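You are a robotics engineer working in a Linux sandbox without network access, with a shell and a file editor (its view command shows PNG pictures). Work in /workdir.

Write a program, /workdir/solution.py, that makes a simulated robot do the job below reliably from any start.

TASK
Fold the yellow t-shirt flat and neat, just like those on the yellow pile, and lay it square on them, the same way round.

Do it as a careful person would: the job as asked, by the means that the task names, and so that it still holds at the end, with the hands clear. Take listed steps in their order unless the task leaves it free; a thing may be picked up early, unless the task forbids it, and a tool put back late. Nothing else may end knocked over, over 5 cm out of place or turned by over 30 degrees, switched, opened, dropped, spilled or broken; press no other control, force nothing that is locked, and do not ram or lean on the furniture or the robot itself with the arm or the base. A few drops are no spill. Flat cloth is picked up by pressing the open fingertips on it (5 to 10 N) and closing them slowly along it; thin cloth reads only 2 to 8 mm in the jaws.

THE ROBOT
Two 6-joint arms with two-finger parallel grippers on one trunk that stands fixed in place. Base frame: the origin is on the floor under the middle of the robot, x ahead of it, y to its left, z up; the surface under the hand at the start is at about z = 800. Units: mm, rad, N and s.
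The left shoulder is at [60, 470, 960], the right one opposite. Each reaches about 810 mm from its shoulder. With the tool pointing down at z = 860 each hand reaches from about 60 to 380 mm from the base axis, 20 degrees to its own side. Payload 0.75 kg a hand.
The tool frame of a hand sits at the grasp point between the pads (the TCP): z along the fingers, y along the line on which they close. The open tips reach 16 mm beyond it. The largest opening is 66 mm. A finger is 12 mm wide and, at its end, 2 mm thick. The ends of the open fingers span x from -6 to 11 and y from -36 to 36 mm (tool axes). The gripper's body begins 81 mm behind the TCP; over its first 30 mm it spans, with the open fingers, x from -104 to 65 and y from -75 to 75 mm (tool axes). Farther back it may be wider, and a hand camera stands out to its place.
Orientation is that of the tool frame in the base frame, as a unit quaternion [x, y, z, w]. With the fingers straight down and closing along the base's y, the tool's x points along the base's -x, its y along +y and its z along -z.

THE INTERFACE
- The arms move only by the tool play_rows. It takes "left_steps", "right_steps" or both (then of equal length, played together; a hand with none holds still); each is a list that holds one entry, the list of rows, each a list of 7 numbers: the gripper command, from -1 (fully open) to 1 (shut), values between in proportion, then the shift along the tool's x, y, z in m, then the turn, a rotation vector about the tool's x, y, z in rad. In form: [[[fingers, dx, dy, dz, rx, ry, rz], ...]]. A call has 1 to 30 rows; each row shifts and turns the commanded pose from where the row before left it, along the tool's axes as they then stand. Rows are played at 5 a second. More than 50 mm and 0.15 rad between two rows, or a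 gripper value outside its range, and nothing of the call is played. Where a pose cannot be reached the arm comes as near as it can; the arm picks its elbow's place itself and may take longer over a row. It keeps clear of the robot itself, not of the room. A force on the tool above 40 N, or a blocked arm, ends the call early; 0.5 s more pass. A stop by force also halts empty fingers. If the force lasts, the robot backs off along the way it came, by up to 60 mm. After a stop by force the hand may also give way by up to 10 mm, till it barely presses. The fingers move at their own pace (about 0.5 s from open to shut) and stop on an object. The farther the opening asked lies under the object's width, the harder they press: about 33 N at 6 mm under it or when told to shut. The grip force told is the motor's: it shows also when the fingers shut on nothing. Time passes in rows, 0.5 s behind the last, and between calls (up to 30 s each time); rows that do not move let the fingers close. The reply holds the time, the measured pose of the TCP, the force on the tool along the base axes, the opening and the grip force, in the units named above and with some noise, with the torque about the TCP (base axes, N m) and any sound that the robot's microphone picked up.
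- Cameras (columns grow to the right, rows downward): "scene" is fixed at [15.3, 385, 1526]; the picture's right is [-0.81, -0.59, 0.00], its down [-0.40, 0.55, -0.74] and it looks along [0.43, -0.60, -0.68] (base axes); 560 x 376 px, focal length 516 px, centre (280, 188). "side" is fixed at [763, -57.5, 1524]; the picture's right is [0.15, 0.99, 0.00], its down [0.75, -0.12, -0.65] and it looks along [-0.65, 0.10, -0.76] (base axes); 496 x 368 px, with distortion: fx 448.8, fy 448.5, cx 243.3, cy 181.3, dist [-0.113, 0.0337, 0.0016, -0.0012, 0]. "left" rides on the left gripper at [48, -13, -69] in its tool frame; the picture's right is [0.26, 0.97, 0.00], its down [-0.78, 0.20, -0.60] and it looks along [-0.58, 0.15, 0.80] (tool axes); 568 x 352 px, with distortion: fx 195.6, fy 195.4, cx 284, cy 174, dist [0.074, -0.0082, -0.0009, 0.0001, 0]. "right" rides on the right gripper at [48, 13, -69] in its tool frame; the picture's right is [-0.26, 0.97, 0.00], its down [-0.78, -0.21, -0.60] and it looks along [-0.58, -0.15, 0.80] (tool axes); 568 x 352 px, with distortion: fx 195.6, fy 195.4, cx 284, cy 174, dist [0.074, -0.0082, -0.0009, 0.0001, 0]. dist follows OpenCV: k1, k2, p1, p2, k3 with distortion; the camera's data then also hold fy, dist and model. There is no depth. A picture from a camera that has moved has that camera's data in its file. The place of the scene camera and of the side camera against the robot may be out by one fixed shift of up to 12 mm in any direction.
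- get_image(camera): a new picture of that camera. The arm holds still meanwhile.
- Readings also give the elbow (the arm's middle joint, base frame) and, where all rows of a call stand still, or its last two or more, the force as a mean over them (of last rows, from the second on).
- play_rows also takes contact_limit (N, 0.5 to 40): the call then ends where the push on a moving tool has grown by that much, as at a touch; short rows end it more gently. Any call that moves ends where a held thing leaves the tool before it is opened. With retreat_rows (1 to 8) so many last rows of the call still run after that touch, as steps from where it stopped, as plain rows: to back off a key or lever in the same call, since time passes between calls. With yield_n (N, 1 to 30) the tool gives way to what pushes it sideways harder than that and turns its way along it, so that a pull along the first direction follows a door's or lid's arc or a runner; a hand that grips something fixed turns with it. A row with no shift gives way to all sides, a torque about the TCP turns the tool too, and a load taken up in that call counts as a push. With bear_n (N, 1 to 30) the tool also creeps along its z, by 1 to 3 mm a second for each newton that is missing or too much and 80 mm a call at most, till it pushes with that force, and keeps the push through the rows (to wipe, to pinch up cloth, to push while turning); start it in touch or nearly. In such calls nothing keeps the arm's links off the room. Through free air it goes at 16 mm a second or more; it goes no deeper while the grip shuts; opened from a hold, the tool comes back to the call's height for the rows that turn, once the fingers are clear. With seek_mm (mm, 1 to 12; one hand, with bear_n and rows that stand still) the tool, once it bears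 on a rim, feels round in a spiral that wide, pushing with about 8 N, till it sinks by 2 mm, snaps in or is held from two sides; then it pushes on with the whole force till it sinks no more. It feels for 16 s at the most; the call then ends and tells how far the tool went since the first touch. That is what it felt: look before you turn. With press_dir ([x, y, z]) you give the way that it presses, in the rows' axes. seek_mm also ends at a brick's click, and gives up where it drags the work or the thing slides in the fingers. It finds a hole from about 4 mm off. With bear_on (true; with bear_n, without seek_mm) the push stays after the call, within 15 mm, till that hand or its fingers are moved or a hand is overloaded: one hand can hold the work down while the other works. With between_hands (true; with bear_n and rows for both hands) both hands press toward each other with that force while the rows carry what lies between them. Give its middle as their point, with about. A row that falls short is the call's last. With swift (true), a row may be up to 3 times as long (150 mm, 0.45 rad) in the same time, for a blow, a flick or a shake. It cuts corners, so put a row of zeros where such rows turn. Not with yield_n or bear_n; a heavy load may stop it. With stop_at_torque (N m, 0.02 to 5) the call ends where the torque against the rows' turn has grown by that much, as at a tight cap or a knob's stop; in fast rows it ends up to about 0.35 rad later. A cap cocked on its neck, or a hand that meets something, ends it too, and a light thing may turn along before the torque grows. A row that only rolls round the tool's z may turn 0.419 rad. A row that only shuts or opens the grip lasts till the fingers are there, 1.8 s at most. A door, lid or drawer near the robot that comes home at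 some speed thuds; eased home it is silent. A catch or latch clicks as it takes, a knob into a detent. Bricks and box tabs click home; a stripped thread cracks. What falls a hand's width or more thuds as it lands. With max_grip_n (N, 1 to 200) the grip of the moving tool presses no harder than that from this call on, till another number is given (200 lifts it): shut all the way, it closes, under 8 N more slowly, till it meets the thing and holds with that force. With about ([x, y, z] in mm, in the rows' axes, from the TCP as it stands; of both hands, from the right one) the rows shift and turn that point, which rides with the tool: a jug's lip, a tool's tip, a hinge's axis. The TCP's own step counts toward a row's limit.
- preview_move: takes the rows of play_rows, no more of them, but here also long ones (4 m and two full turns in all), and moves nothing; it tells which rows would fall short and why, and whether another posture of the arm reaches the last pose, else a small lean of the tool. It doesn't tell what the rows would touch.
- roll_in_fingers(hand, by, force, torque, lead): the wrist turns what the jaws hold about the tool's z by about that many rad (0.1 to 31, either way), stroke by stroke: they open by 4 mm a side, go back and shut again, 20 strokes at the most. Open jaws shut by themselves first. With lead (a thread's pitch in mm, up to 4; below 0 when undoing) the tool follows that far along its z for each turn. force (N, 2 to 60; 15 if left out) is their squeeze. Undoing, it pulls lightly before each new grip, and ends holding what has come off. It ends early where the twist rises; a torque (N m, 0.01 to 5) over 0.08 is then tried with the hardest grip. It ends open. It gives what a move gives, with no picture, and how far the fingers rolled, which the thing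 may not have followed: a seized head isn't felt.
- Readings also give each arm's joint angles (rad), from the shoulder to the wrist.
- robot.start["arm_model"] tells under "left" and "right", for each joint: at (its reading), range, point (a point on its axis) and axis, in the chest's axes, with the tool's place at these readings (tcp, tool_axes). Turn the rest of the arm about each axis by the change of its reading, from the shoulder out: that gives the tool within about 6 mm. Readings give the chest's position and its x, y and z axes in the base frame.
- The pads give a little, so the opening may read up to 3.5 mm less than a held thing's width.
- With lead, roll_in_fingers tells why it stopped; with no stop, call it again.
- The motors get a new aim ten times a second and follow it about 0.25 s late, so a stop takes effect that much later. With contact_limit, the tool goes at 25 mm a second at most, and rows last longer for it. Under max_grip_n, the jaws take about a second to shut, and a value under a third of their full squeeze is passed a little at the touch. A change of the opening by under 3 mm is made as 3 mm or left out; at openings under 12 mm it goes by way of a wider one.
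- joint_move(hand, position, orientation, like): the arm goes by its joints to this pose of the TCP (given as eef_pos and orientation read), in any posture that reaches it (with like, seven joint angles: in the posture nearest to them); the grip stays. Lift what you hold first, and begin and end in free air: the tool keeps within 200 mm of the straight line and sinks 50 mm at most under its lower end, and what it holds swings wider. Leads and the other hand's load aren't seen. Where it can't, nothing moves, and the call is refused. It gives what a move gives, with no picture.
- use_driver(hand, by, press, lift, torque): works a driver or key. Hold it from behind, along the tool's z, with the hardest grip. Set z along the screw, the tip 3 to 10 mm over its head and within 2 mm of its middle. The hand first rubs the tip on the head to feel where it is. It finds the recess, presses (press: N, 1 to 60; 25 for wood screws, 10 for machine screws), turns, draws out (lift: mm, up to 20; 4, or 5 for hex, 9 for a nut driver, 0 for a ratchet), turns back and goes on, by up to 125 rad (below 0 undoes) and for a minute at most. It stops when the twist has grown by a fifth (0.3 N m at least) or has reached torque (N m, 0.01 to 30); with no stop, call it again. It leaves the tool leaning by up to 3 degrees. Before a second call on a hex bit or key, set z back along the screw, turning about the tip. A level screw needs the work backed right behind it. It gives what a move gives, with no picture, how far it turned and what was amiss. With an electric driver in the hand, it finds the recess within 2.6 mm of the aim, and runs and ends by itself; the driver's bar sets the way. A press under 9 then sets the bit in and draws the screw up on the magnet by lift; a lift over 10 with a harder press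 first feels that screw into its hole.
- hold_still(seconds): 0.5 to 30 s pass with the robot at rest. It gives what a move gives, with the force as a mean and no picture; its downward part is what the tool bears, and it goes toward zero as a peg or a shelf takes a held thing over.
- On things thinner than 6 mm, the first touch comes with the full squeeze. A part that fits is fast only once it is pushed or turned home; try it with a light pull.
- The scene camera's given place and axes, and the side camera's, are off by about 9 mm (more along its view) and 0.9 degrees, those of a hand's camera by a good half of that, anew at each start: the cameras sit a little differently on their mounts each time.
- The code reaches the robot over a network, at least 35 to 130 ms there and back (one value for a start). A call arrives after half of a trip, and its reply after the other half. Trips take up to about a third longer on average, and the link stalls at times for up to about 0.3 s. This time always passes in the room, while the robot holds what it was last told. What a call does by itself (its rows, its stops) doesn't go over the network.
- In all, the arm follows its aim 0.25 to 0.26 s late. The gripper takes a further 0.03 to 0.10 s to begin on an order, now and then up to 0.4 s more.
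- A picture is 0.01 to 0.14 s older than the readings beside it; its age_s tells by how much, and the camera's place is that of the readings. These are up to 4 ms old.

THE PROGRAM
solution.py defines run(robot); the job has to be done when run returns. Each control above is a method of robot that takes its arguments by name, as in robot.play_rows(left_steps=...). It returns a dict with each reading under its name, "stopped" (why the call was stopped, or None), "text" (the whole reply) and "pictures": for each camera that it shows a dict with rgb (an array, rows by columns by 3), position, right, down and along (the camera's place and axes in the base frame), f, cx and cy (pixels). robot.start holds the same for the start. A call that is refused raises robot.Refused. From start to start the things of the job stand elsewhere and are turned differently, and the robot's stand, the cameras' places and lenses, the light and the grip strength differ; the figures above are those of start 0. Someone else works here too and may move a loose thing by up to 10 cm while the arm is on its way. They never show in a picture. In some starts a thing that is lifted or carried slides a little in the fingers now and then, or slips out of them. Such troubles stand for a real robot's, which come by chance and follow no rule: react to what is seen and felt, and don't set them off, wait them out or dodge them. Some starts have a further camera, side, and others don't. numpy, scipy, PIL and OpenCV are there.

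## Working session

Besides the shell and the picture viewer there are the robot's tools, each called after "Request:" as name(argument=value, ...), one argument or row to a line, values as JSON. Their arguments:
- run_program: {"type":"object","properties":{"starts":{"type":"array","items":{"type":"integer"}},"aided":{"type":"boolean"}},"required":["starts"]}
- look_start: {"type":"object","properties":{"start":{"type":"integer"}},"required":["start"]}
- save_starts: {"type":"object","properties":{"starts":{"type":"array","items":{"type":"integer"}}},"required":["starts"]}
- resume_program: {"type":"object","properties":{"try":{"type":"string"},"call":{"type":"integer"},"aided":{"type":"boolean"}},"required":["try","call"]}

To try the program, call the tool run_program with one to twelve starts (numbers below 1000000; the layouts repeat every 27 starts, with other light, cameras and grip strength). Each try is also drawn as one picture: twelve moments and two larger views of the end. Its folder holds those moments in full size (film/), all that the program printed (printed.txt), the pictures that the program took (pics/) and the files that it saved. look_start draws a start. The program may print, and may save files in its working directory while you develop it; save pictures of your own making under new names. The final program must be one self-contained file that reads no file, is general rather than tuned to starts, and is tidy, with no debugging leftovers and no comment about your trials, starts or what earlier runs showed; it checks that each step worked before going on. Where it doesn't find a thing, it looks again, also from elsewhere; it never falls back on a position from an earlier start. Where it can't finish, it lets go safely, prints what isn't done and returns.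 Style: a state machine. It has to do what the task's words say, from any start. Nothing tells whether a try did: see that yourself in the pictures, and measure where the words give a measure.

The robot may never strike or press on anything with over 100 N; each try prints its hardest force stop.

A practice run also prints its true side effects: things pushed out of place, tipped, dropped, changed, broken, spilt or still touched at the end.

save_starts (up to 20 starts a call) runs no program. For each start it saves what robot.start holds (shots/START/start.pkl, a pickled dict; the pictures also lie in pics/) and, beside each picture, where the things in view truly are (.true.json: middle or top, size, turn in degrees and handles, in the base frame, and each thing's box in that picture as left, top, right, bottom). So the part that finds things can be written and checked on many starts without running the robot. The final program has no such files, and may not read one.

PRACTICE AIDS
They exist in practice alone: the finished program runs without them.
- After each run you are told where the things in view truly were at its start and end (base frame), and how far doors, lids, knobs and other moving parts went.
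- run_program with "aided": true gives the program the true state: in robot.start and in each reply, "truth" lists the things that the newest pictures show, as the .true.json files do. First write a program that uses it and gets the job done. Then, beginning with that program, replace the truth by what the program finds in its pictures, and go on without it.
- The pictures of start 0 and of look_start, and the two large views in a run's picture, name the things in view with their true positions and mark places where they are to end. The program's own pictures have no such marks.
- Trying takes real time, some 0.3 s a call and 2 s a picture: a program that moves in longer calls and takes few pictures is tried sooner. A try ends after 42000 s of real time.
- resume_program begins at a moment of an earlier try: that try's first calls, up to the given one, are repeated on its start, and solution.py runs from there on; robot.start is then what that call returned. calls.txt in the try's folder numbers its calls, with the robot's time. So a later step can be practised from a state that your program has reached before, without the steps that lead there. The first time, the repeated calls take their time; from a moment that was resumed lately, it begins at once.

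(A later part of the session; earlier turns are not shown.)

```bash
cd /workdir && cat src/d_arms.py
```

```text
# ---------------------------------------------------------------- moving

OPEN, SHUT = 66.0, 0.0
FINGERTIP = 16.0
FAST, STEADY, SLOW = 480.0, 240.0, 130.0


class Trouble(Exception):
    """A step did not work."""


class Pose(NamedTuple):
    """Where the fingertips truly are, how the tool is turned and leans, and the opening."""
    x: float
    y: float
    z: float
    yaw: float = 0.0
    lean_x: float = 0.0
    lean_y: float = 0.0
    grip: float = OPEN

    @classmethod
    def of(cls, tcp, axes, grip):
        lean = unit(axes[:2, 2]) * np.degrees(np.arccos(np.clip(-axes[2, 2], -1, 1)))
        upright = turn([-lean[1], lean[0], 0.0]) @ axes
        return cls(*(tcp + FINGERTIP * axes[:, 2]), heading(-upright[:, 0]), *lean, grip)

    @property
    def place(self):
        return np.array([self.x, self.y])

    @property
    def lean(self):
        return np.array([self.lean_x, self.lean_y])

    @property
    def frame(self):
        axes = tool_axes(self.yaw, np.linalg.norm(self.lean), heading(self.lean))
        return np.array(self[:3]) - FINGERTIP * axes[:, 2], axes

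    def at(self, place, z, **changes):
        return self._replace(x=place[0], y=place[1], z=z, **changes)

    def moved(self, shift=(0.0, 0.0), rise=0.0, **changes):
        return self.at(self.place + shift, self.z + rise, **changes)

    def leaning(self, lean):
        return self._replace(lean_x=lean[0], lean_y=lean[1])


def outward(hand, place):
    return unit(np.asarray(place)[:2] - SHOULDER[hand][:2])


def reaches(hand, pose):
    return joint_margin(hand, *pose.frame) > 0.08


def within_reach(hand, pose):
    """The pose, leaning away from the shoulder as far as it has to."""
    for extra in np.arange(0.0, 112.0, 2.0):
        trial = pose.leaning(pose.lean + outward(hand, pose.place) * extra)
        if reaches(hand, trial):
            return trial
    raise Trouble(f'the {hand} hand cannot reach {np.round(pose[:3])}')


def placed(hand, x, y, z, yaw=0.0, lean=0.0, grip=OPEN):
    return Pose(x, y, z, yaw, *(outward(hand, (x, y)) * lean), grip)


def mirrored(x, y, z, yaw=0.0, lean=0.0, grip=OPEN):
    """Poses for both hands; y and yaw are the left one's."""
    return {hand: placed(hand, x, SIDE[hand] * y, z, SIDE[hand] * yaw, lean, grip) for hand in HANDS}


class Arms:
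    """Queues straight moves between poses and plays them as rows."""

    def __init__(self, robot):
        self.robot, self.reading = robot, dict(robot.start)
        self.calibration = Calibration()
        self.queue = []
        self.sense = {hand: np.zeros(6) for hand in HANDS}
        self.start_from_reading({hand: self.opening(hand) for hand in HANDS})

    def measured(self, hand):
        return (np.array(self.reading[hand + '_eef_pos'], float),
                Rotation.from_quat(self.reading[hand + '_orientation']).as_matrix())

    def actual(self, hand):
        return Pose.of(*self.calibration.true_pose(hand, *self.measured(hand)), self.opening(hand))

    def opening(self, hand):
        return float(self.reading[hand + '_opening'])

    def force(self, hand):
        return np.array(self.reading[hand + '_wrist_force'], float)

    def start_from_reading(self, grips):
        self.aim = {hand: self.measured(hand) for hand in HANDS}
        self.joints = dict.fromkeys(HANDS)
        self.goal = {}
        for hand in HANDS:
            pose = self.actual(hand)
            waist = heading(outward(hand, pose.place))
            self.goal[hand] = pose._replace(yaw=waist + wrap(pose.yaw - waist), grip=grips[hand])

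    def to(self, poses, speed=STEADY, rows=1):
        start = self.goal
        end = {hand: within_reach(hand, poses[hand]) if hand in poses else start[hand] for hand in HANDS}
        for hand in poses:
            change = np.subtract(end[hand], start[hand])
            length = max(np.linalg.norm(change[:3]), 5.8 * np.linalg.norm(change[3:6]))
            rows = max(rows, int(np.ceil(5 * length / speed - 1e-6)))
        for share in np.arange(1, rows + 1) / rows:
            row = dict(start)
            for hand in poses:
                row[hand] = within_reach(hand, Pose(*(np.array(start[hand]) * (1 - share) + np.array(end[hand]) * share)))
            self.queue.append(row)
        self.goal = end
        return self

    def shift(self, hands, shift=(0.0, 0.0), rise=0.0, speed=STEADY, rows=1, **changes):
        return self.to({hand: self.goal[hand].moved(shift, rise, **changes) for hand in hands}, speed, rows)

    def wait(self, rows=1):
        return self.to({}, rows=rows)

    def play(self, pressing=False):
        queue, self.queue = self.queue, []
        for first in range(0, len(queue), 28):
            self.play_rows(queue[first:first + 28], pressing)

    def command(self, hand, pose, pressing):
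        """What to tell the motors: each joint leads by its friction, and the shoulder by its sag too."""
        frame = self.calibration.motor_pose(hand, *pose.frame)
        joints = joint_angles(hand, *frame)
        if joints is not None and self.joints[hand] is not None and not pressing:
            self.sense[hand] = np.clip(self.sense[hand] + np.degrees(joints - self.joints[hand]) / 0.3, -1, 1)
        self.joints[hand] = joints
        lines = joint_lines(hand, *frame)
        load = np.linalg.norm((lines[1][3] - lines[1][0])[:2]) / (UPPER_ARM + FOREARM)
        lead = self.sense[hand] * (0.1, 1.35 * load, 0.35, 0.0, 0.2, 0.0) - (0.0, 2.0 * load - 0.7, 0.0, 0.0, 0.3, 0.0)
        place, rotation = displaced(lines, lead, frame[0])
        return place, rotation @ frame[1]

    def play_rows(self, queue, pressing):
        steps, aim = {hand: [] for hand in HANDS}, dict(self.aim)
        for row in queue:
            for hand in HANDS:
                place, axes = aim[hand]
                new_place, new_axes = self.command(hand, row[hand], pressing)
                shift = axes.T @ (new_place - place) / 1000
                rotation = Rotation.from_matrix(axes.T @ new_axes).as_rotvec()
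                shift *= min(1.0, 0.148 / (np.linalg.norm(shift) + 1e-9))
                rotation *= min(1.0, 0.44 / (np.linalg.norm(rotation) + 1e-9))
                steps[hand].append([float(np.clip(1 - 2 * row[hand].grip / OPEN, -1, 1)), *shift.tolist(), *rotation.tolist()])
                aim[hand] = place + axes @ shift * 1000, axes @ Rotation.from_rotvec(rotation).as_matrix()
        rows = np.array(steps['left'] + steps['right'])
        swift = np.linalg.norm(rows[:, 1:4], axis=1).max() > 0.0497 or np.linalg.norm(rows[:, 4:], axis=1).max() > 0.149
        try:
            reply = self.robot.play_rows(left_steps=[steps['left']], right_steps=[steps['right']], swift=bool(swift))
        except self.robot.Refused as refusal:
            self.goal = {hand: Pose.of(*self.calibration.true_pose(hand, *self.aim[hand]), queue[0][hand].grip)
                         for hand in HANDS}
            raise Trouble(f'a move was refused: {refusal}')
        self.reading.update(reply)
        self.aim = aim
        behind = max(np.linalg.norm(self.measured(hand)[0] - aim[hand][0]) for hand in HANDS)
        if reply['stopped'] or behind > 55:
            self.start_from_reading({hand: SHUT if self.opening(hand) < 20 else self.opening(hand) for hand in HANDS})
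            raise Trouble(reply['stopped'] or 'a move fell short')

    def view(self, hand):
        reply = self.robot.get_image(camera=hand)
        self.reading.update(reply)
        return self.calibration.correct(View(hand, reply['pictures'][hand], *self.measured(hand)))

    def views(self, poses):
        self.to(poses, FAST).wait().play()
        return [self.view(hand) for hand in poses]


# ---------------------------------------------------------------- handling cloth

PRESS = 8.0
HELD = 1.5


class Grasp(NamedTuple):
    """Where one fingertip presses on the cloth, and in which direction and how far off the other comes down."""
    spot: np.ndarray
    way: np.ndarray
    yaw_near: float = 0.0
    span: float = 50.0
    askew: tuple = (-40, 40)
    least_lean: int = 0
    floor: float = TABLE


def pinch_pose(hand, grasp):
    """The pose with level fingertips that is most upright and square to the rim, and its direction out."""
    options = sorted((lean + 1.2 * abs(askew), lean, askew) for lean in range(grasp.least_lean, 44, 3)
                     for askew in range(grasp.askew[0], grasp.askew[1] + 1, 10))
    for _, lean, askew in options:
        way = direction(heading(grasp.way) + askew)
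        middle = grasp.spot + way * grasp.span / 2
        across = left_of(way) * (1.0 if left_of(way) @ outward(hand, middle) > 0 else -1.0)
        yaw = grasp.yaw_near + wrap(heading(way) - 90 - grasp.yaw_near, 180)
        for yaw in (yaw, yaw - 180 * np.sign(yaw)):
            pose = Pose(*middle, grasp.floor + 6 * np.sin(np.radians(lean)), yaw, *(across * lean), grasp.span)
            if reaches(hand, pose.moved(rise=-PRESS)) and reaches(hand, pose.moved(rise=25.0)):
                return pose, way
    raise Trouble(f'the {hand} hand cannot reach the cloth')


def pinch(arms, grasps, hover=45.0, sweep=0.2):
    """Presses the open fingertips down across the rims and closes them slowly, sweeping inward."""
    plans = {hand: pinch_pose(hand, grasp) for hand, grasp in grasps.items()}
    arms.to({hand: pose.moved(rise=hover + 40) for hand, (pose, _) in plans.items()}, FAST)
    arms.to({hand: pose.moved(rise=hover) for hand, (pose, _) in plans.items()}).play()
    pressed = {hand: pose.moved(-outward(hand, pose.place) * 0.4 * PRESS, -PRESS) for hand, (pose, _) in plans.items()}
    closed = {hand: pressed[hand].moved(-way * pose.grip * sweep, grip=SHUT) for hand, (pose, way) in plans.items()}
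    try:
        arms.to(pressed, SLOW).wait().to(closed, rows=5).wait().play(pressing=True)
    except Trouble as trouble:
        if 'left the tool' not in str(trouble):
            raise
        arms.to(closed, rows=2).wait(2).play(pressing=True)
    arms.goal = {**arms.goal, **closed}
    check_hold(arms, grasps)


def check_hold(arms, hands):
    for hand in hands:
        if arms.opening(hand) < HELD:
            raise Trouble(f'the {hand} hand holds no cloth')


def let_go(arms, away, opening=45.0):
    """Opens the hands and draws them up and off the cloth, each in its direction."""
    arms.shift(away, rise=1.0, grip=opening).wait()
    arms.to({hand: arms.goal[hand].moved(way * 25, 35) for hand, way in away.items()}, SLOW + 60)
    arms.shift(away, rise=60.0, speed=FAST, grip=OPEN)
    return arms


def release_flap(arms, way, opening=30.0):
    """Opens a little and draws the hands up and along the flap, so that its end falls flat."""
    arms.shift(HANDS, way * 0.4 * opening, grip=opening).wait()
    arms.shift(HANDS, way * 18, 28.0, SLOW)
    arms.shift(HANDS, rise=60.0, speed=FAST)
    return arms


def folded_over(pose, way):
    """The yaw that a hand needs once the rim that it holds is folded over along a direction."""
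    return pose.yaw - 2 * wrap(pose.yaw + 90 - heading(way), 180)
```

```bash
cd /workdir && cat src/a_geom.py src/b_view.py
```

```text
"""Fold the yellow t-shirt and lay it on the yellow pile.

Lengths are in mm, angles in degrees unless a name says otherwise; all places are in the base frame.
"""
from typing import NamedTuple

import cv2
import numpy as np
from scipy.spatial import cKDTree
from scipy.spatial.transform import Rotation

TABLE = 800.0
HANDS = ('left', 'right')
SIDE = {'left': 1.0, 'right': -1.0}
SHOULDER = {'left': np.array([60.0, 470.0, 960.0]), 'right': np.array([60.0, -470.0, 960.0])}
UPPER_ARM, FOREARM, HAND, CRANK = 305.9, 300.0, 200.0, 0.196
JOINT_LOW = np.array([-3.0, -1.81, 0.35, -3.0, -1.8, -3.0])
JOINT_HIGH = np.array([3.0, 1.2, 3.05, 3.0, 2.17, 3.0])
UP = np.array([0.0, 0.0, 1.0])
AHEAD, LEFT = np.array([1.0, 0.0]), np.array([0.0, 1.0])


# ---------------------------------------------------------------- geometry

def unit(v):
    return np.asarray(v, float) / max(np.linalg.norm(v), 1e-9)


def heading(v):
    return float(np.degrees(np.arctan2(v[1], v[0])))


def direction(angle):
    return np.array([np.cos(np.radians(angle)), np.sin(np.radians(angle))])


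def left_of(v):
    return np.array([-v[1], v[0]])


def wrap(angle, period=360.0):
    return (angle + period / 2) % period - period / 2


def turn(vector):
    return Rotation.from_rotvec(np.radians(vector)).as_matrix()


def tool_axes(yaw, lean=0.0, toward=0.0):
    """Fingers down and closing along y, turned by yaw, then leaning their tips toward a heading."""
    x, y = direction(toward)
    return turn([y * lean, -x * lean, 0.0]) @ turn(UP * yaw) @ np.diag([-1.0, 1.0, -1.0])


def joint_angles(hand, place, axes):
    """Waist, shoulder, elbow, roll, pitch and turn (rad) for a tool pose; None if it is too far."""
    wrist = place - HAND * axes[:, 2] - SHOULDER[hand]
    waist, out = np.arctan2(wrist[1], wrist[0]), np.hypot(wrist[0], wrist[1])
    cosine = (wrist @ wrist - UPPER_ARM ** 2 - FOREARM ** 2) / (2 * UPPER_ARM * FOREARM)
    if abs(cosine) > 1:
        return None
    elbow = np.arccos(cosine)
    shoulder = np.arctan2(out, wrist[2]) - np.arctan2(FOREARM * np.sin(elbow), UPPER_ARM + FOREARM * cosine)
    m = Rotation.from_euler('ZY', [waist, shoulder + elbow]).as_matrix().T @ axes
    roll, pitch, spin = np.arctan2(m[1, 2], m[0, 2]), np.arccos(np.clip(m[2, 2], -1, 1)), np.arctan2(m[2, 1], -m[2, 0])
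    if abs(roll) > np.pi / 2 + 0.6:
        roll, pitch, spin = roll - np.sign(roll) * np.pi, -pitch, spin - np.sign(spin) * np.pi
    return np.array([waist, shoulder - CRANK, elbow + CRANK, roll, pitch, spin])


def joint_margin(hand, place, axes):
    q = joint_angles(hand, place, axes)
    return -1.0 if q is None else float(np.minimum(q - JOINT_LOW, JOINT_HIGH - q).min())


def joint_lines(hand, place, axes):
    """The direction of each joint's axis and a point on it."""
    q = joint_angles(hand, place, axes)
    if q is None:
        return np.zeros((6, 3)), np.zeros((6, 3))
    out = np.array([np.cos(q[0]), np.sin(q[0]), 0.0])
    across, base = np.cross(UP, out), SHOULDER[hand]
    elbow = base + UPPER_ARM * (out * np.sin(q[1] + CRANK) + UP * np.cos(q[1] + CRANK))
    fore = out * np.sin(q[1] + q[2]) + UP * np.cos(q[1] + q[2])
    wrist = elbow + FOREARM * fore
    pitch = Rotation.from_rotvec(fore * q[3]).apply(across)
    return np.array([UP, across, across, fore, pitch, axes[:, 2]]), np.array([base, base, elbow, wrist, wrist, wrist])


def displaced(lines, offsets, place):
    """Where joint offsets (degrees) carry a point of the hand, and how they turn the hand."""
    rotation = np.eye(3)
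    for step, point in zip(turn(lines[0] * offsets[:, None])[::-1], lines[1][::-1]):
        place, rotation = point + step @ (place - point), step @ rotation
    return place, rotation


class Grid:
    """A raster on a level plane: rows run from far to near, columns from left to right."""

    def __init__(self, near, far, right, left, step):
        self.origin, self.step = np.array([far, left], float), step
        self.shape = (int((far - near) / step), int((left - right) / step))
        self.places = self.place(np.stack(np.indices(self.shape)[::-1], -1))

    def place(self, pixel):
        return self.origin - np.asarray(pixel, float)[..., ::-1] * self.step

    def pixel(self, place):
        return ((self.origin - np.asarray(place, float)[..., :2]) / self.step)[..., ::-1]

    def read(self, image, place):
        u, v = np.moveaxis(np.rint(self.pixel(place)).astype(int), -1, 0)
        return image[np.clip(v, 0, self.shape[0] - 1), np.clip(u, 0, self.shape[1] - 1)]

    def fill(self, polygon):
        image = np.zeros(self.shape, np.uint8)
        return cv2.fillPoly(image, [np.rint(self.pixel(polygon) * 8).astype(np.int32)], 1, shift=3) > 0


def disc(radius):
    return cv2.getStructuringElement(cv2.MORPH_ELLIPSE, (2 * int(radius) + 1,) * 2)


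def morph(mask, operation, radius):
    return cv2.morphologyEx(mask.astype(np.uint8), operation, disc(radius)) > 0


# ---------------------------------------------------------------- cameras

class View:
    """A picture from a hand's camera, with the pose that the motors told for it."""

    def __init__(self, hand, picture, place, axes):
        self.hand, self.picture, self.tool = hand, picture, axes
        self.lines = joint_lines(hand, place, axes)
        self.told = np.array(picture['position'], float), np.column_stack([picture[k] for k in ('right', 'down', 'along')])
        self.position, self.axes = self.told
        self.rgb = np.asarray(picture['rgb'], np.float32)

    def pose(self, errors):
        """The camera's pose under six joint offsets and the turn and shift of its mount."""
        position, rotation = displaced(self.lines, errors[:6], self.told[0] + self.tool @ errors[9:])
        return position, rotation @ turn(self.tool @ errors[6:9]) @ self.told[1]

    def project(self, points):
        x, y, z = np.moveaxis((points - self.position) @ self.axes, -1, 0)
        x, y = x / np.maximum(z, 1e-3), y / np.maximum(z, 1e-3)
        seen = (z > 1) & (x * x + y * y < 3.2)
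        r2 = np.minimum(x * x + y * y, 4.0)
        k1, k2, p1, p2, k3 = self.picture.get('dist', np.zeros(5))
        k = 1 + r2 * (k1 + r2 * (k2 + r2 * k3))
        x, y = x * k + 2 * p1 * x * y + p2 * (r2 + 2 * x * x), y * k + p1 * (r2 + 2 * y * y) + 2 * p2 * x * y
        u = self.picture['cx'] + self.picture['f'] * x
        v = self.picture['cy'] + self.picture.get('fy', self.picture['f']) * y
        return u, v, seen & (u >= 1) & (u <= self.rgb.shape[1] - 2) & (v >= 1) & (v <= self.rgb.shape[0] - 2)

    def flatten(self, image, grid, height=TABLE):
        """The image as it falls on a level plane, and where it does."""
        u, v, seen = self.project(np.dstack([grid.places, np.full(grid.shape, height)]))
        u, v = (np.where(seen, w, -9).astype(np.float32) for w in (u, v))
        return cv2.remap(image.astype(np.float32), u, v, cv2.INTER_LINEAR), seen

    def rays(self, places, height=TABLE):
        return (np.column_stack([places, np.full(len(places), height)]) - self.position) @ self.axes


def landing(position, axes, rays, height=TABLE):
    rays = rays @ axes.T
    return position[:2] + rays[:, :2] * (height - position[2]) / rays[:, 2:]


class Calibration:
    """The offsets of each arm's joints and camera, found by making pictures of the bench agree."""

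    SPREAD = np.array([1.0, 0.5, 0.5, 2.2, 1.8, 2.5, 0.35, 0.35, 0.35, 3.0, 3.0, 3.0])
    GRID = Grid(250, 830, -800, 480, 2.5)
    PATCH = 13

    def __init__(self):
        self.errors = {hand: np.zeros(12) for hand in HANDS}

    def correct(self, view):
        view.position, view.axes = view.pose(self.errors[view.hand])
        return view

    def true_pose(self, hand, place, axes):
        place, rotation = displaced(joint_lines(hand, place, axes), self.errors[hand][:6], place)
        return place, rotation @ axes

    def motor_pose(self, hand, place, axes):
        place, rotation = displaced(joint_lines(hand, place, axes), -self.errors[hand][:6], place)
        return place, rotation @ axes

    def texture(self, view):
        """The bench's grain and marks seen from above, without cloth and fingers."""
        smooth = cv2.GaussianBlur(view.rgb, (0, 0), 1.5) + 2
        foreign = (smooth[..., 2] < 0.53 * smooth[..., 1]) | (smooth.max(-1) < 70)
        foreign = morph(morph(foreign, cv2.MORPH_OPEN, 3), cv2.MORPH_DILATE, 6)
        tone = np.log(view.rgb[..., 1] + 5) + np.log(view.rgb[..., 2] + 5)
        flat, seen = view.flatten(np.dstack([tone, foreign]), self.GRID)
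        steep = np.linalg.norm(self.GRID.places - view.position[:2], axis=-1) < 1.7 * (view.position[2] - TABLE)
        good = (seen & steep & (flat[..., 1] < 0.01)).astype(np.float32)
        fine, coarse = (cv2.GaussianBlur(flat[..., 0] * good, (0, 0), s) / (cv2.GaussianBlur(good, (0, 0), s) + 1e-6)
                        for s in (1.0, 5.0))
        image = (np.tanh((fine - coarse) / 0.15) * good).astype(np.float32)
        inner = cv2.erode(good, np.ones((self.PATCH + 6,) * 2), borderValue=0).astype(np.uint8)
        marks = cv2.goodFeaturesToTrack(image, 50, 0.01, 11, mask=inner, blockSize=9)
        return image, inner, np.zeros((0, 2), int) if marks is None else marks[:, 0].astype(int)

    def match(self, first, second, reach):
        """Rows of (pixel in the first, pixel in the second, sharpness along both axes)."""
        half, rows = self.PATCH, []
        source, target = np.pad(first[0], half), np.pad(second[0], half + reach)
        for u, v in first[2]:
            if not second[1][v, u]:
                continue
            score = cv2.matchTemplate(target[v:v + 2 * (half + reach) + 1, u:u + 2 * (half + reach) + 1],
                                      source[v:v + 2 * half + 1, u:u + 2 * half + 1], cv2.TM_CCOEFF_NORMED)
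            _, best, _, (i, j) = cv2.minMaxLoc(score)
            if best < 0.6 or min(i, j) == 0 or max(i, j) == 2 * reach:
                continue
            before, after = np.array([score[j, i - 1], score[j - 1, i]]), np.array([score[j, i + 1], score[j + 1, i]])
            bend = 2 * best - before - after + 1e-5
            found = np.array([u + i - reach, v + j - reach]) + (after - before) / (2 * bend)
            rows.append([u, v, *found, *np.sqrt(np.minimum(bend, 0.08) / (1.1 - best))])
        return np.array(rows).reshape(-1, 6)

    def solve(self, views):
        """Fits the offsets; returns how many marks agree afterwards."""
        agreed = 0
        for reach, scales in ((24, (15, 6, 3)), (10, (4, 2)), (4, (1.5,))):
            textures = [self.texture(self.correct(view)) for view in views]
            links = []
            for a, b in np.ndindex(len(views), len(views)):
                rows = self.match(textures[a], textures[b], reach) if a != b else []
                if len(rows):
                    links.append((a, b, views[a].rays(self.GRID.place(rows[:, :2])),
                                  views[b].rays(self.GRID.place(rows[:, 2:4])), rows[:, :3:-1]))
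            if not links:
                return 0
            for scale in scales:
                agreed = self.adjust(views, links, scale)
        for view in views:
            self.correct(view)
        return agreed

    def adjust(self, views, links, scale):
        spread = np.tile(self.SPREAD, 2)

        def gaps(x):
            poses = [view.pose(x.reshape(2, 12)[HANDS.index(view.hand)]) for view in views]
            return np.vstack([(landing(*poses[a], p) - landing(*poses[b], q)) * w for a, b, p, q, w in links])

        x = np.concatenate([self.errors[hand] for hand in HANDS])
        gap = gaps(x)
        slope = np.stack([(gaps(x + 0.01 * step) - gap) / 0.01 for step in np.eye(24)], -1)
        change = np.zeros(24)
        for _ in range(12):
            miss = np.linalg.norm(gap + slope @ change, axis=1)
            weight = 1 / (1 + (miss / scale) ** 2) / (3 * scale)
            change = np.linalg.lstsq(np.vstack([(slope * weight[:, None, None]).reshape(-1, 24), np.diag(1 / spread)]),
                                     np.concatenate([-(gap * weight[:, None]).ravel(), -x / spread]), rcond=None)[0]
        self.errors = dict(zip(HANDS, (x + change).reshape(2, 12)))
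        return int((miss < 1.5).sum())
```

```bash
cd /workdir && cat src/c_sight.py dev/hooks.py dev/r5.py dev/d3.py tools/build.sh tools/dry.py tools/seq.py tools/mont.py
```

```text
# ---------------------------------------------------------------- seeing cloth

class Sight:
    """What some views show together on a level plane: yellow cloth, green print and bare ground."""

    def __init__(self, views, grid, height=TABLE + 4):
        self.grid = grid
        total, share, greenness = (np.zeros(grid.shape, np.float32) for _ in range(3))
        self.bare = np.zeros(grid.shape, bool)
        for view in views:
            yellow, green, weight = self.classify(view, grid, height)
            total += weight
            share += weight * yellow
            greenness += weight * green
            self.bare |= (yellow < 0.15) & (weight > 0.1 * weight.max())
        self.seen = total > 0
        self.yellow = self.seen & (share > 0.5 * total) & ~self.bare
        self.green = greenness / (total + 1e-9)

    @staticmethod
    def classify(view, grid, height):
        """How yellow (0 to 1) and how green each cell looks, and how sharply the view sees it."""
        tone = np.log(cv2.GaussianBlur(view.rgb, (0, 0), 0.6) + 8)
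        redness, warmth = tone[..., 0] - tone[..., 1], tone[..., 1] - tone[..., 2]
        light = cv2.GaussianBlur(view.rgb.max(-1), (0, 0), 1.0)
        dark = light < 0.45 * np.percentile(light, 85)
        fingers = morph(morph(dark, cv2.MORPH_OPEN, 3), cv2.MORPH_DILATE, 4)
        flat, seen = view.flatten(np.dstack([warmth - 1.5 * redness, redness, fingers]), grid, height)
        seen &= flat[..., 2] < 0.01
        drop = view.position[2] - height
        distance = np.hypot(np.linalg.norm(grid.places - view.position[:2], axis=-1), drop)
        seen &= distance < 2.3 * drop
        if seen.sum() < 500:
            return np.zeros((3, *grid.shape), np.float32)
        index = flat[..., 0]
        wood = np.percentile(index[seen], 20)
        wood = np.median(index[seen & (index < wood + 0.12)])
        coloured = seen & (index > wood + 0.18)
        if coloured.sum() < 200:
            return np.zeros(grid.shape), np.zeros(grid.shape), seen * (drop / distance ** 2) ** 2
        cloth = np.percentile(index[coloured], 30)
        yellow = np.clip((index - wood) / (cloth - wood), 0, 1)
        return yellow, np.median(flat[..., 1][coloured]) - flat[..., 1], seen * (drop / distance ** 2) ** 2

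    def patches(self, least=4000.0):
        """The patches of cloth larger than an area, the largest first."""
        mask = morph(morph(self.yellow, cv2.MORPH_CLOSE, 2), cv2.MORPH_OPEN, 2)
        outlines, _ = cv2.findContours(mask.astype(np.uint8), cv2.RETR_EXTERNAL, cv2.CHAIN_APPROX_NONE)
        found = [Patch(self, self.grid.place(o[:, 0])) for o in outlines if cv2.contourArea(o) * self.grid.step ** 2 > least]
        return sorted(found, key=lambda patch: -patch.area)


class Box(NamedTuple):
    centre: np.ndarray
    along: np.ndarray
    length: float
    width: float

    def point(self, along=0.0, across=0.0):
        return self.centre + self.along * along + left_of(self.along) * across


class Patch:
    """The outline of a piece of cloth."""

    def __init__(self, sight, outline):
        self.sight, self.grid, self.outline = sight, sight.grid, outline
        self.mask = self.grid.fill(outline)
        self.points = self.grid.places[self.mask]
        self.area = len(self.points) * self.grid.step ** 2
        self.centre = self.points.mean(0)
        rim = morph(self.mask, cv2.MORPH_DILATE, 2) & ~self.mask
        self.hidden = max(float((~sight.seen[part]).mean()) for part in (rim, self.mask))

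    def tip(self, way, near=None, within=np.inf):
        """The point of the outline that lies farthest along a direction."""
        ring = resampled(self.outline, 2.0)
        if near is not None:
            gap = np.linalg.norm(ring - near, axis=1)
            ring = ring[gap <= max(within, gap.min())]
        reach = ring @ way
        close = (reach > reach.max() - 3) & (np.linalg.norm(ring - ring[np.argmax(reach)], axis=1) < 20)
        return ring[close].mean(0)

    def inner_tip(self, way, depth):
        """The point farthest along a direction that lies this deep inside the outline."""
        deep = cv2.distanceTransform(self.mask.astype(np.uint8), cv2.DIST_L2, 5) * self.grid.step >= depth
        points = self.grid.places[deep] if deep.any() else self.points
        return points[points @ way > (points @ way).max() - 2].mean(0)

    def around(self, place, radius):
        return self.points[np.linalg.norm(self.points - place, axis=1) < radius]

    def box(self, way):
        """The smallest rectangle round the patch, its first axis being the one nearest to a direction."""
        angle = cv2.minAreaRect(self.outline.astype(np.float32))[2]
        along = direction(heading(way) + wrap(angle - heading(way), 90))
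        axes = np.array([along, left_of(along)])
        low, high = (self.outline @ axes.T).min(0), (self.outline @ axes.T).max(0)
        return Box((low + high) / 2 @ axes, along, *(high - low))

    def flaps(self):
        """(end, outward direction, score) of the parts that stick out; those between two notches come first."""
        ring = resampled(self.outline, 3.0)
        hull = cv2.convexHull(ring.astype(np.float32))
        depth = np.array([cv2.pointPolygonTest(hull, point, True) for point in ring.tolist()])
        around = np.arange(1, 34)
        found = []
        for i in np.flatnonzero(depth < 2.0):
            before, after = (i - around) % len(ring), (i + around) % len(ring)
            notches = np.array([before[np.argmax(depth[before] + around * 0.05)], after[np.argmax(depth[after] + around * 0.05)]])
            root, chord = ring[notches].mean(0), np.diff(ring[notches], axis=0)[0]
            way = unit([chord[1], -chord[0]])
            way *= np.sign(way @ (ring[i] - root) + 1e-9)
            part = ring[np.concatenate([before, after])]
            middle = part[np.argmin(np.abs((part - root) @ unit(chord)) + 1e3 * ((part - root) @ way < 0))]
            length = (middle - root) @ way
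            found.append((middle, way, 3 * depth[notches].min() + 40 * length / (np.linalg.norm(chord) + 20)))
        flaps = []
        for flap in sorted(found, key=lambda flap: -flap[2]):
            if all(np.linalg.norm(flap[0] - other[0]) > 60 for other in flaps):
                flaps.append(flap)
        return flaps


def resampled(outline, step):
    """A closed outline, smoothed a little, with evenly spaced points."""
    ring = sum(np.roll(outline, shift, 0) for shift in range(-2, 3)) / 5
    ring = np.vstack([ring, ring[:1]])
    run = np.concatenate([[0.0], np.cumsum(np.linalg.norm(np.diff(ring, axis=0), axis=1))])
    return np.column_stack([np.interp(np.arange(0, run[-1], step), run, column) for column in ring.T])


# One side of a flat t-shirt: along the seam from the hem, and outward from the seam.
BODY_WIDTH = 348.0
ARMPIT, CUFF_LOW, CUFF_TOP, SHOULDER_END = np.array([(288.0, 0.0), (287.0, 36.0), (374.0, 86.0), (432.0, 0.0)])
SIDE_LINE = np.vstack([np.linspace((60.0, 0.0), ARMPIT, 14), np.linspace(ARMPIT, CUFF_LOW, 5),
                       np.linspace(CUFF_LOW, CUFF_TOP, 9), np.linspace(CUFF_TOP, SHOULDER_END, 9)])
HEM_LINE = np.vstack([np.linspace((180.0, 0.0), (0.0, 0.0), 10), np.linspace((0.0, 0.0), (0.0, -BODY_WIDTH), 17),
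                      np.linspace((0.0, -BODY_WIDTH), (180.0, -BODY_WIDTH), 10)])


class Side(NamedTuple):
    """A side seam with its sleeve, as found in an outline."""
    origin: np.ndarray
    along: np.ndarray
    out: np.ndarray
    misfit: float

    def place(self, local):
        return self.origin + np.asarray(local) @ np.array([self.along, self.out])

    def local(self, place):
        return (place - self.origin) @ np.array([self.along, self.out]).T

    def opposite(self):
        return self._replace(origin=self.place((0.0, -BODY_WIDTH)), out=-self.out)


def find_sides(patch, line, anchor):
    """Where a line of the shirt's pattern lies on the outline, the best fit first.

    The anchor is a distance from the hem at which the line has 180 mm of straight seam behind it.
    """
    ring = resampled(patch.outline, 3.0)
    tree = cKDTree(ring)
    turning = np.sign(cv2.contourArea(ring.astype(np.float32), True))
    guesses = []
    for i in range(0, len(ring), 2):
        for way in (1, -1):
            along = unit(ring[i] - ring[(i - 60 * way) % len(ring)])
            side = Side(ring[i] - along * anchor, along, -left_of(along) * way * turning, 0.0)
            guesses.append(side._replace(misfit=np.minimum(tree.query(side.place(line))[0], 30).mean()))
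    fitted = []
    for side in sorted(guesses, key=lambda side: side.misfit)[:16]:
        for _ in range(12):
            points = side.place(line)
            gap, nearest = tree.query(points)
            weight = 1 / (1 + (gap / 8) ** 2)
            mine, theirs = (np.average(p, 0, weight) for p in (points, ring[nearest]))
            m = ((points - mine) * weight[:, None]).T @ (ring[nearest] - theirs)
            spin = turn(UP * heading([m[0, 0] + m[1, 1], m[0, 1] - m[1, 0]]))[:2, :2]
            side = Side(theirs + spin @ (side.origin - mine), spin @ side.along, spin @ side.out, np.sqrt((gap ** 2).mean()))
        fitted.append(side)
    sides = []
    for side in sorted(fitted, key=lambda side: side.misfit):
        if all(np.linalg.norm(side.place(CUFF_TOP) - other.place(CUFF_TOP)) > 60 for other in sides):
            sides.append(side)
    return sides


# ================================================================ DEV ONLY
import pickle, time, os, traceback
np.set_printoptions(precision=1, suppress=True, linewidth=220)
DEV = dict(state='', n=0, t0=time.time(), calls=0)
def LOG(*a):
    with open('log.txt', 'a') as f: print(*a, file=f)
_play, _view = Arms.play_rows, Arms.view
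def play_rows(self, queue, pressing):
    t = self.reading['time_s']; DEV['calls'] += 1; err = None
    try: _play(self, queue, pressing)
    except Trouble as e: err = e
    o = f"  #{DEV['calls']} rows={len(queue)} t={self.reading['time_s']} dt={self.reading['time_s']-t:.1f} wall={time.time()-DEV['t0']:.0f}"
    for h in HANDS:
        if queue[0][h] != queue[-1][h] or queue[-1][h].grip < 1:
            a = self.actual(h); g = queue[-1][h]
            o += f"\n      {h[0]} {np.array(g[:6]).round().astype(int).tolist()} err={np.subtract(a[:3], g[:3])} F={self.force(h)} open={a.grip}"
    extra = [l for l in self.reading['text'].split('\n') if not l.startswith(('time_s', 'left', 'right', 'chest', 'stops so far'))]
    LOG(o, extra or '', err or '')
    if err: raise err
    if DEV.get('peek') and any(queue[-1][h].grip < 1 and queue[0][h] != queue[-1][h] for h in HANDS) and max(queue[-1][h].z for h in HANDS if queue[-1][h].grip < 1) > 800:
        peek(self, 'side' if 'side' in self.robot.start['pictures'] or DEV.get('side') else 'scene')
        for c in DEV.get('also', {}).get(DEV['state'], []): peek(self, c)
def view(self, hand):
    v = _view(self, hand); DEV['n'] += 1; DEV['calls'] += 1
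    pickle.dump({'pic': v.picture, 'cam': hand, 'rep': {k: x for k, x in self.reading.items() if k != 'pictures'}}, open(f"v{DEV['n']:03d}_{DEV['state']}_{hand}.pkl", 'wb'))
    for t in self.reading.get('truth', []):
        if 'board' in t['name']: DEV['board'] = t
        if 'folded' in t['name']: DEV['top' if t['centre'][2] > 830 else 'low'] = t
    return v
Arms.play_rows, Arms.view = play_rows, view
def peek(arms, cam):
    r = arms.robot.get_image(camera=cam); p = r['pictures'][cam]; DEV['calls'] += 1
    arms.reading.update({k: v for k, v in r.items() if k != 'truth'})
    cv2.imwrite(f"k{DEV['calls']:03d}_{DEV['state']}_{cam}.png", p['rgb'][..., ::-1])
def save(job, state):
    d = {k: ('NT', type(v).__name__, tuple(v)) if hasattr(v, '_fields') else v for k, v in vars(job).items() if k != 'arms' and isinstance(v, (int, float, str, tuple, list, dict, np.ndarray))}
    if job.shirt is not None: d['shirt'] = ('PATCH', job.shirt.outline)
    d['has_side'] = 'side' in job.arms.robot.start['pictures'] or DEV.get('side', False)
    pickle.dump(dict(job=d, errors=job.arms.calibration.errors, aim=job.arms.aim, goal={h: tuple(p) for h, p in job.arms.goal.items()}, sense=job.arms.sense, state=state, calls=DEV['calls'], n=DEV['n'],
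                     key=[job.arms.reading[k] for k in ('time_s', 'left_eef_pos', 'right_eef_pos')]), open(f"s{DEV['calls']:03d}_{state}.pk", 'wb'))
    pickle.dump(job.arms.calibration.errors, open('cal.pk', 'wb'))
def restore(job):
    import glob
    r = job.arms.reading; best = None
    if r['time_s'] < 1: return None
    for f in sorted(glob.glob('/workdir/runs/*/s[0-9]*.pk')):
        D = pickle.load(open(f, 'rb')); k = D['key']
        e = abs(k[0]-r['time_s'])*.3+np.abs(np.subtract(k[1], r['left_eef_pos'])).sum()+np.abs(np.subtract(k[2], r['right_eef_pos'])).sum()
        if best is None or e < best[0]: best = e, f, D
    e, f, D = best; LOG('restored', f, e); print('restored', f, round(e, 1))
    for k, v in D['job'].items():
        if isinstance(v, tuple) and isinstance(v[0], str) and v[0] == 'NT': v = globals()[v[1]](*v[2])
        elif isinstance(v, tuple) and isinstance(v[0], str) and v[0] == 'PATCH':
            S = Sight([], Grid(150, 950, -850, 460, 2.0)); S.seen[:] = True; v = Patch(S, v[1])
        setattr(job, k, v)
    DEV['side'] = D['job'].get('has_side')
    job.arms.calibration.errors = D['errors']; job.arms.aim = D['aim']; job.arms.goal = {h: Pose(*p) for h, p in D['goal'].items()}
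    job.arms.sense = D.get('sense', job.arms.sense)
    DEV['calls'], DEV['n'] = D['calls'], D['n']
    return D['state']
def note(job, state):
    DEV['state'] = state; save(job, state); LOG('==', state, 'call', DEV['calls'], 't', job.arms.reading['time_s'])
    for t in job.arms.reading.get('truth', []):
        if t['name'] == 'yellow t-shirt': LOG('   truth', np.array(t['own_corners'], int).tolist(), 'neck', t['neck'], 'open', t['lies_open'])
def true_board(job, near):
    job.circle('right', near, 1150.0)
    b, t = DEV['board'], DEV['top']; LOG('   board', b['centre'], b['yaw'], 'top', t['centre'], t['yaw'])
    job.board = Box(np.array(b['centre'][:2], float), direction(b['yaw'] + 90), 310.0, 270.0)
    job.pile = Box(np.array(t['centre'][:2], float), direction(t['yaw'] + 90), 244.0, 215.0)
def face_down(job):
    t = [t for t in job.arms.reading['truth'] if t['name'] == 'yellow t-shirt'][0]
    d = np.linalg.norm(np.array(t['own_corners'])[2:, :2] - job.side.place(CUFF_TOP), axis=1)
    return d[1] < d[0]
Job.face_down = face_down
Job.find_board = true_board
def run(robot):
    job = Job(robot); start = int(os.getcwd().split('start')[-1].split('_')[0])
    job.lays = 0; job.twist = [50, 75][start % 2]
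    state = restore(job) or 'calibrate'
    job.extra = 0; job.hem_y = 150.0; job.lag = 25.0
    DEV['peek'] = True; DEV['also'] = {'stack': ['scene'], 'fold_half': ['scene', 'left'], 'fold_near': ['scene']}
    while state != 'done' and job.lays < 5:
        note(job, state)
        try: new = getattr(job, state)()
        except Trouble as e:
            print(state, 'TROUBLE', e); LOG('TROUBLE', e); job.arms.queue.clear(); return
        if state == 'assess': print(new, 'assess misfit %.1f area %d' % (job.side.misfit, job.shirt.area / 1000))
        if state in ('check_strip', 'check_pack'): print(state, job.box.centre, round(heading(job.box.along)), np.round(job.box[2:]))
        state = new
    note(job, state)
half=np.array([(0,0),(288,0),(287,36),(374,86),(432,0),(480,-112),(470,-164)],float)
def shirt(o,ang,cut=None):
    full=np.vstack([half,(half*[1,-1]-[0,348])[::-1]])
    if cut: full[:,1]=np.maximum(full[:,1],-cut)
    a=g['direction'](ang); return patch(np.array(o)+full@np.array([a,-g['left_of'](a)]))
def step(J,name):
    g['DEV']['state']=name; t=J.arms.reading['time_s']; g['LOG']('==',name)
    try: getattr(J,name)()
    except g['Trouble'] as e: print('   TROUBLE',name,e); J.arms.queue.clear()
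    return f"{name} {J.arms.reading['time_s']-t:.0f}"
for E,th in ((270,15),(320,-15),(370,0)):
    J=job(E); J.lag=25; J.extra=0; J.face_down=lambda: J.lays>=1; J.hem_y=150.; o=[]; print(E)
    J.shirt=shirt((E+118,235),-90,282); o.append(step(J,'assess')); o.append(step(J,'lay_flat'))
    o.append(step(J,'assess')); o.append(step(J,'fold_near'))
    f=max(E+235,540); y=J.hem_y; J.shirt=patch([(f,y),(f,y-475),(f-215,y-475),(f-215,y)]); o.append(step(J,'check_strip')); o.append(step(J,'fold_half'))
    Y=-470+np.sqrt(765**2-(f-215+22-60)**2)-22
    J.shirt=patch([(f,Y),(f,Y-222),(f-45,Y-240),(f-170,Y-240),(f-215,Y-222),(f-215,Y)]); o.append(step(J,'check_pack'))
    def fb(near):
        J.circle('right',near,1150.); a=g['direction'](th if near[1]<-400 else 0)
        J.board=g['Box'](np.array(near),a,310.,270.); J.pile=g['Box'](np.array(near),a,244.,215.); print('   board',np.round(near))
    J.find_board=fb
    for n in ('fetch_pile','stack','inspect','put_back'): o.append(step(J,n))
    print(o,J.arms.reading['time_s'])
#!/bin/bash
cd /workdir; cat src/[a-y]_*.py dev/hooks.py dev/$1.py > solution.py; python3 -m py_compile solution.py && echo built
"""dry-run against a kinematic stub that serves stored pictures warped to the asked pose (flat world)"""
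import sys, pickle, json, os, numpy as np
src=open('/workdir/solution.py').read()
g={}; exec(src,g); Rot=g['Rotation']
class Stub:
    class Refused(Exception): pass
    def __init__(s):
        s.start=pickle.load(open('/workdir/shots/0/start.pkl','rb')); s.cur=dict(s.start); s.cur['text']=''; s.cur['stopped']=None
    def play_rows(s,**k):
        B={}
        for h in ('left','right'):
            q0=None
            p=np.array(s.cur[h+'_eef_pos'],float); R=Rot.from_quat(s.cur[h+'_orientation']).as_matrix(); rows=k[h+'_steps'][0]; n=len(rows); assert n<=30
            f=3 if k.get('swift') else 1
            for r in rows:
                assert np.linalg.norm(r[1:4])<=0.05*f and np.linalg.norm(r[4:])<=0.15*f and abs(r[0])<=1,r
                p=p+R@np.array(r[1:4])*1000; R=R@Rot.from_rotvec(r[4:]).as_matrix()
                q=g['joint_angles'](h,p,R); m=g['joint_margin'](h,p,R)
                if m<0.02: print('   !! margin',h,p.round(),round(m,2),g['DEV']['state'])
                elif q0 is not None and np.abs(q-q0).max()>0.7: print('   !! jump',h,p.round(),(q-q0).round(1),g['DEV']['state'])
                q0=q
                sp=[((0,50,-96),33),((0,-50,-96),33),((-85,0,-110),32),((48,0,-69),25),((0,0,-150),40),((0,0,-200),45),((0,0,-30),30)]
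                b=[(p+R@np.array(c),rr) for c,rr in sp]; pts=g['joint_lines'](h,p,R)[1]; b+=[(pts[3]+(pts[2]-pts[3])*t,32) for t in (.2,.4,.6,.8)]
                B.setdefault(h,[]).append(b)
                low=min((p+R@np.array(c))[2] for c in ((-104,30,-81),(-104,-30,-81),(65,25,-60),(65,-25,-60),(30,75,-81),(-30,75,-81),(30,-75,-81),(-30,-75,-81)))
                if low<804: print('   !! low body',h,p.round(),round(low),g['DEV']['state'])
            s.cur[h+'_eef_pos']=p; s.cur[h+'_orientation']=Rot.from_matrix(R).as_quat(); s.cur[h+'_opening']=max(4.5,33*(1-rows[-1][0]))
            s.cur[h+'_wrist_force']=[0,-7*g['SIDE'][h],0]
        gap=[min(np.linalg.norm(a-b)-ra-rb for a,ra in L for b,rb in Rr) for L,Rr in zip(B['left'],B['right'])]
        if min(gap)<25: print('   !! close',round(min(gap)),'row',int(np.argmin(gap)),'of',len(gap),g['DEV']['state'])
        s.cur['time_s']=round(s.cur['time_s']+n*.2+.6,1); return dict(s.cur)
    def get_image(s,camera): return dict(s.cur)
os.makedirs('/tmp/dry',exist_ok=True); os.chdir('/tmp/dry'); os.system('rm -f /tmp/dry/*')
def patch(poly):
    G=g['Grid'](200,950,-800,460,2.); S=g['Sight']([],G); S.seen[:]=True; S.yellow=G.fill(np.array(poly,float)); return S.patches()[0]
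def job(E):
    J=g['Job'](Stub()); J.edge=E; J.twist=45; J.lays=0; J.peak=150.; J.survey=lambda thorough=False: ([J.arms.to(s,480).wait().play() for s in [g['mirrored'](E-10,135,1165,0,3)]+[g['mirrored'](E+110,200,1115,-90,5)]*thorough],J.shirt)[1]
    J.shirt_patches=lambda v:[J.shirt]; J.arms.view=lambda h: None
    return J
exec(open(sys.argv[1] if os.path.isabs(sys.argv[1]) else '/workdir/'+sys.argv[1]).read())
"""seq.py RUN starts|all states [res] [box]: ortho photos of each group of views made in these states"""
exec(open('/workdir/tools/st.py').read().split("if __name__")[0])
def groups(d,states):
    out=[]; last=None
    for f in sorted(glob.glob(d+'/v*.pkl')):
        st=os.path.basename(f)[5:].rsplit('_',1)[0]; t=pickle.load(open(f,'rb'))['rep']['time_s']
        if last is None or st!=last[0] or t-last[1]>5: out.append((st,[]))
        out[-1][1].append(f); last=st,t
    return [g for g in out if g[0] in states]
if __name__=='__main__':
    res=float(sys.argv[4]) if len(sys.argv)>4 else 2.; box=eval(sys.argv[5]) if len(sys.argv)>5 else (240,760,-380,320); G=Grid(*box,res); ims=[]; lab=[]
    for d in runs(sys.argv[1]):
        if sys.argv[2]!='all' and d.split('start')[1].split('_')[0] not in sys.argv[2].split(','): continue
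        C=calib(d)
        for st,F in groups(d,sys.argv[3].split(',')):
            V=[C.correct(load(f)) for f in F]; im=photo(V,G); ticks(im,G)
            for p in Sight(V,G).patches()[:1]: draw(im,G,p.outline)
            marks(im,G,F[-1]); ims.append(im); lab.append(d.split('/')[-1].replace('start','')+' '+st)
    sheet(ims,int(1800/G.shape[1]),'/workdir/view/a.png',lab)
import sys, cv2, numpy as np, pickle
# mont.py out cols scale files...
out, cols, sc = sys.argv[1], int(sys.argv[2]), float(sys.argv[3])
ims=[]
for f in sys.argv[4:]:
    im = pickle.load(open(f,'rb'))['pic']['rgb'][...,::-1].copy() if f.endswith('pkl') else cv2.imread(f)
    im = cv2.resize(im,None,fx=sc,fy=sc,interpolation=cv2.INTER_CUBIC if sc>1 else cv2.INTER_AREA)
    cv2.putText(im,f.split('/')[-1].rsplit('.',1)[0],(4,16),0,0.55,(0,0,255),2); ims.append(im)
H=max(i.shape[0] for i in ims); W=max(i.shape[1] for i in ims)
rows=-(-len(ims)//cols); S=np.zeros((rows*H,cols*W,3),np.uint8)
for k,i in enumerate(ims): S[k//cols*H:k//cols*H+i.shape[0],k%cols*W:k%cols*W+i.shape[1]]=i
cv2.imwrite(out,S)
```

```bash
cd /workdir && ls runs; ls runs/013*; cat runs/013*/calls.txt | cut -c1-150 | tail -70; tail -40 runs/013*/log.txt | cut -c1-250
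```

```text
002_start1
004_start0
005_start0
006_start0
006_start21
006_start4
007_start0
007_start1
007_start11
007_start13
007_start14
007_start2
007_start4
007_start5
007_start6
007_start7
007_start8
007_start9
008_start0
008_start1
008_start12
008_start19
008_start2
008_start3
008_start4
008_start7
009_start0
009_start1
009_start11
009_start18
009_start2
009_start4
009_start5
009_start7
010_start13
010_start14
010_start15
010_start16
010_start18
010_start19
010_start8
010_start9
011_start0
011_start1
011_start2
012_start0
012_start1
012_start2
012_start5
013_start9
cal.pk
calls.txt
film
film.png
k067_lay_flat_side.png
k069_lay_flat_side.png
k080_fold_near_side.png
k081_fold_near_scene.png
k083_fold_near_side.png
k084_fold_near_scene.png
k095_fold_half_side.png
k096_fold_half_scene.png
k097_fold_half_left.png
k099_fold_half_side.png
k100_fold_half_scene.png
k101_fold_half_left.png
log.txt
pics
printed.txt
s063_lay_flat.pk
s070_assess.pk
s076_fold_near.pk
s085_check_strip.pk
s091_fold_half.pk
s102_check_pack.pk
s108_fetch_pile.pk
s122_stack.pk
solution.py
v026_assess_left.pkl
v027_assess_right.pkl
v028_assess_left.pkl
v029_assess_right.pkl
v030_check_strip_left.pkl
v031_check_strip_right.pkl
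v032_check_strip_left.pkl
v033_check_strip_right.pkl
v034_check_pack_left.pkl
v035_check_pack_right.pkl
v036_check_pack_left.pkl
v037_check_pack_right.pkl
v038_fetch_pile_right.pkl
v039_fetch_pile_right.pkl
v040_fetch_pile_right.pkl
v041_fetch_pile_right.pkl
v042_fetch_pile_right.pkl
v043_fetch_pile_right.pkl
55 74.9 s get_image
56 75.0 s get_image
57 76.7 s play_rows
58 78.9 s play_rows
59 79.0 s get_image
60 79.1 s get_image
61 81.2 s play_rows
62 81.3 s get_image
63 81.4 s get_image
64 83.0 s play_rows
65 85.6 s play_rows
66 88.6 s play_rows
67 88.7 s get_image
68 94.8 s play_rows
69 94.9 s get_image
70 96.5 s play_rows
71 98.8 s play_rows
72 98.9 s get_image
73 99.0 s get_image
74 101.2 s play_rows
75 101.3 s get_image
76 101.4 s get_image
77 103.1 s play_rows
78 105.7 s play_rows
79 107.5 s play_rows
80 107.6 s get_image
81 107.8 s get_image
82 110.9 s play_rows
83 111.0 s get_image
84 111.1 s get_image
85 112.7 s play_rows
86 114.8 s play_rows
87 114.8 s get_image
88 115.0 s get_image
89 117.2 s play_rows
90 117.2 s get_image
91 117.4 s get_image
92 120.2 s play_rows
93 122.9 s play_rows
94 125.5 s play_rows
95 125.6 s get_image
96 125.8 s get_image
97 125.9 s get_image
98 129.1 s play_rows
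99 129.2 s get_image
100 129.3 s get_image
101 129.5 s get_image
102 131.1 s play_rows
103 132.7 s play_rows
104 132.8 s get_image
105 132.9 s get_image
106 135.1 s play_rows
107 135.2 s get_image
108 135.3 s get_image
109 138.8 s play_rows
110 138.9 s get_image
111 140.9 s play_rows
112 141.0 s get_image
113 144.0 s play_rows
114 144.1 s get_image
115 150.4 s play_rows
116 151.4 s play_rows
117 153.4 s play_rows
118 153.5 s get_image
119 155.6 s play_rows
120 155.7 s get_image
121 158.7 s play_rows
122 158.8 s get_image
123 161.3 s play_rows
124 164.0 s play_rows
      l [505, -3, 926, 1, 14, -14] err=[ 2.   0.  -1.1] F=[ 3.6 -3.6  0.4] open=30.2
      r [345, -3, 926, -39, 22, 20] err=[0.6 1.4 1.6] F=[ 0.2  0.6 -1.4] open=29.6  
== check_pack call 102 t 131.1
   truth [[372, 25, 809], [505, 2, 817], [394, 48, 808], [472, 44, 814]] neck [400.0, -51.0, 802.0] open 0.31
  #103 rows=5 t=132.7 dt=1.6 wall=1100
      l [258, 135, 1165, 0, 2, -3] err=[-1.7  2.5  1.4] F=[ 0.4 -0.4 -2.5] open=66.0
      r [258, -135, 1165, 0, 2, 3] err=[-1.8  0.3  2. ] F=[-2.5 -2.1 -3.5] open=65.5  
  #106 rows=7 t=135.1 dt=2.4 wall=1106
      l [378, 200, 1115, -90, 4, -3] err=[-0.3  0.6  1.7] F=[-0.6 -0.2  0.5] open=66.0
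      r [378, -200, 1115, 90, 4, 3] err=[-1.3  0.6 -0. ] F=[-0.1  0.8  0.5] open=65.5  
== fetch_pile call 108 t 135.1
   truth [[372, 25, 809], [505, 2, 817], [394, 48, 808], [472, 44, 814]] neck [400.0, -51.0, 802.0] open 0.31
  #109 rows=13 t=138.8 dt=3.7 wall=1114
      l [288, 440, 1100, 0, 0, 0] err=[ 0.3 -2.4 -4. ] F=[ 2.5 -0.3  1.5] open=66.0
      r [390, -560, 1150, 0, 0, 0] err=[-0.2 -2.8 -0.7] F=[-3.8  1.2 -2.6] open=65.5  
  #111 rows=7 t=140.9 dt=2.1 wall=1119
      r [510, -635, 1150, 90, 9, -3] err=[ 0.6 -3.5 -4.8] F=[ 0.4 -0.8  2.1] open=65.5  
  #113 rows=12 t=144.0 dt=3.1 wall=1125
      r [510, -525, 1150, -80, 4, 0] err=[ 3.2 -2.9 -2.2] F=[ 0.9 -0.5  1.4] open=65.5  
   board [481.0, -589.0, 804.0] -80.0 top [481.0, -582.0, 840.0] -79.0
  #115 rows=28 t=150.4 dt=6.4 wall=1144
      r [423, -380, 808, -90, 0, 0] err=[3.3 3.6 0.3] F=[ 3.4  0.7 -0.5] open=65.5  
  #116 rows=2 t=151.4 dt=1.0 wall=1146
      r [423, -380, 930, -90, 0, 0] err=[-0.5  3.7 -0.2] F=[ 0.2 -0.6 -2.3] open=65.5  
  #117 rows=7 t=153.4 dt=2.0 wall=1150
      r [308, -217, 1150, 0, 0, 0] err=[ 2.2 -0.8  1.7] F=[-2.3 -2.8 -2.8] open=65.5  
  #119 rows=7 t=155.6 dt=2.2 wall=1155
      r [428, -292, 1150, 90, 0, 0] err=[ 2.4 -1.4 -0.7] F=[-4.5 -2.8 -3.9] open=65.5  
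  #121 rows=12 t=158.7 dt=3.1 wall=1161
      r [428, -182, 1150, -80, 5, 4] err=[4.3 0.4 1.3] F=[-2.8 -2.5 -3.3] open=65.5  
   board [424.0, -217.0, 804.0] -91.0 top [425.0, -210.0, 840.0] -89.0
== stack call 122 t 158.7
   truth [[372, 25, 809], [505, 2, 817], [394, 48, 808], [472, 44, 814]] neck [400.0, -51.0, 802.0] open 0.31
  #123 rows=9 t=161.3 dt=2.6 wall=1167
      l [334, -53, 849, 0, 36, 0] err=[-1.5  2.2 -3.4] F=[-1.9  5.1 -0.3] open=51.7
      r [515, -34, 846, 40, 9, 8] err=[ 3.8  5.5 20.7] F=[2.7 2.  1.2] open=51.7  
  #124 rows=10 t=164.0 dt=2.7 wall=1211
      l [332, -34, 796, 0, 36, 0] err=[ -0.3 -13.1  14. ] F=[ 2.  -8.  14.3] open=0.0
      r [502, -24, 793, 40, 9, 8] err=[ 6.1  7.1 26.9] F=[-0.5 -0.7  0.9] open=0.0  
TROUBLE the left hand holds no cloth
```

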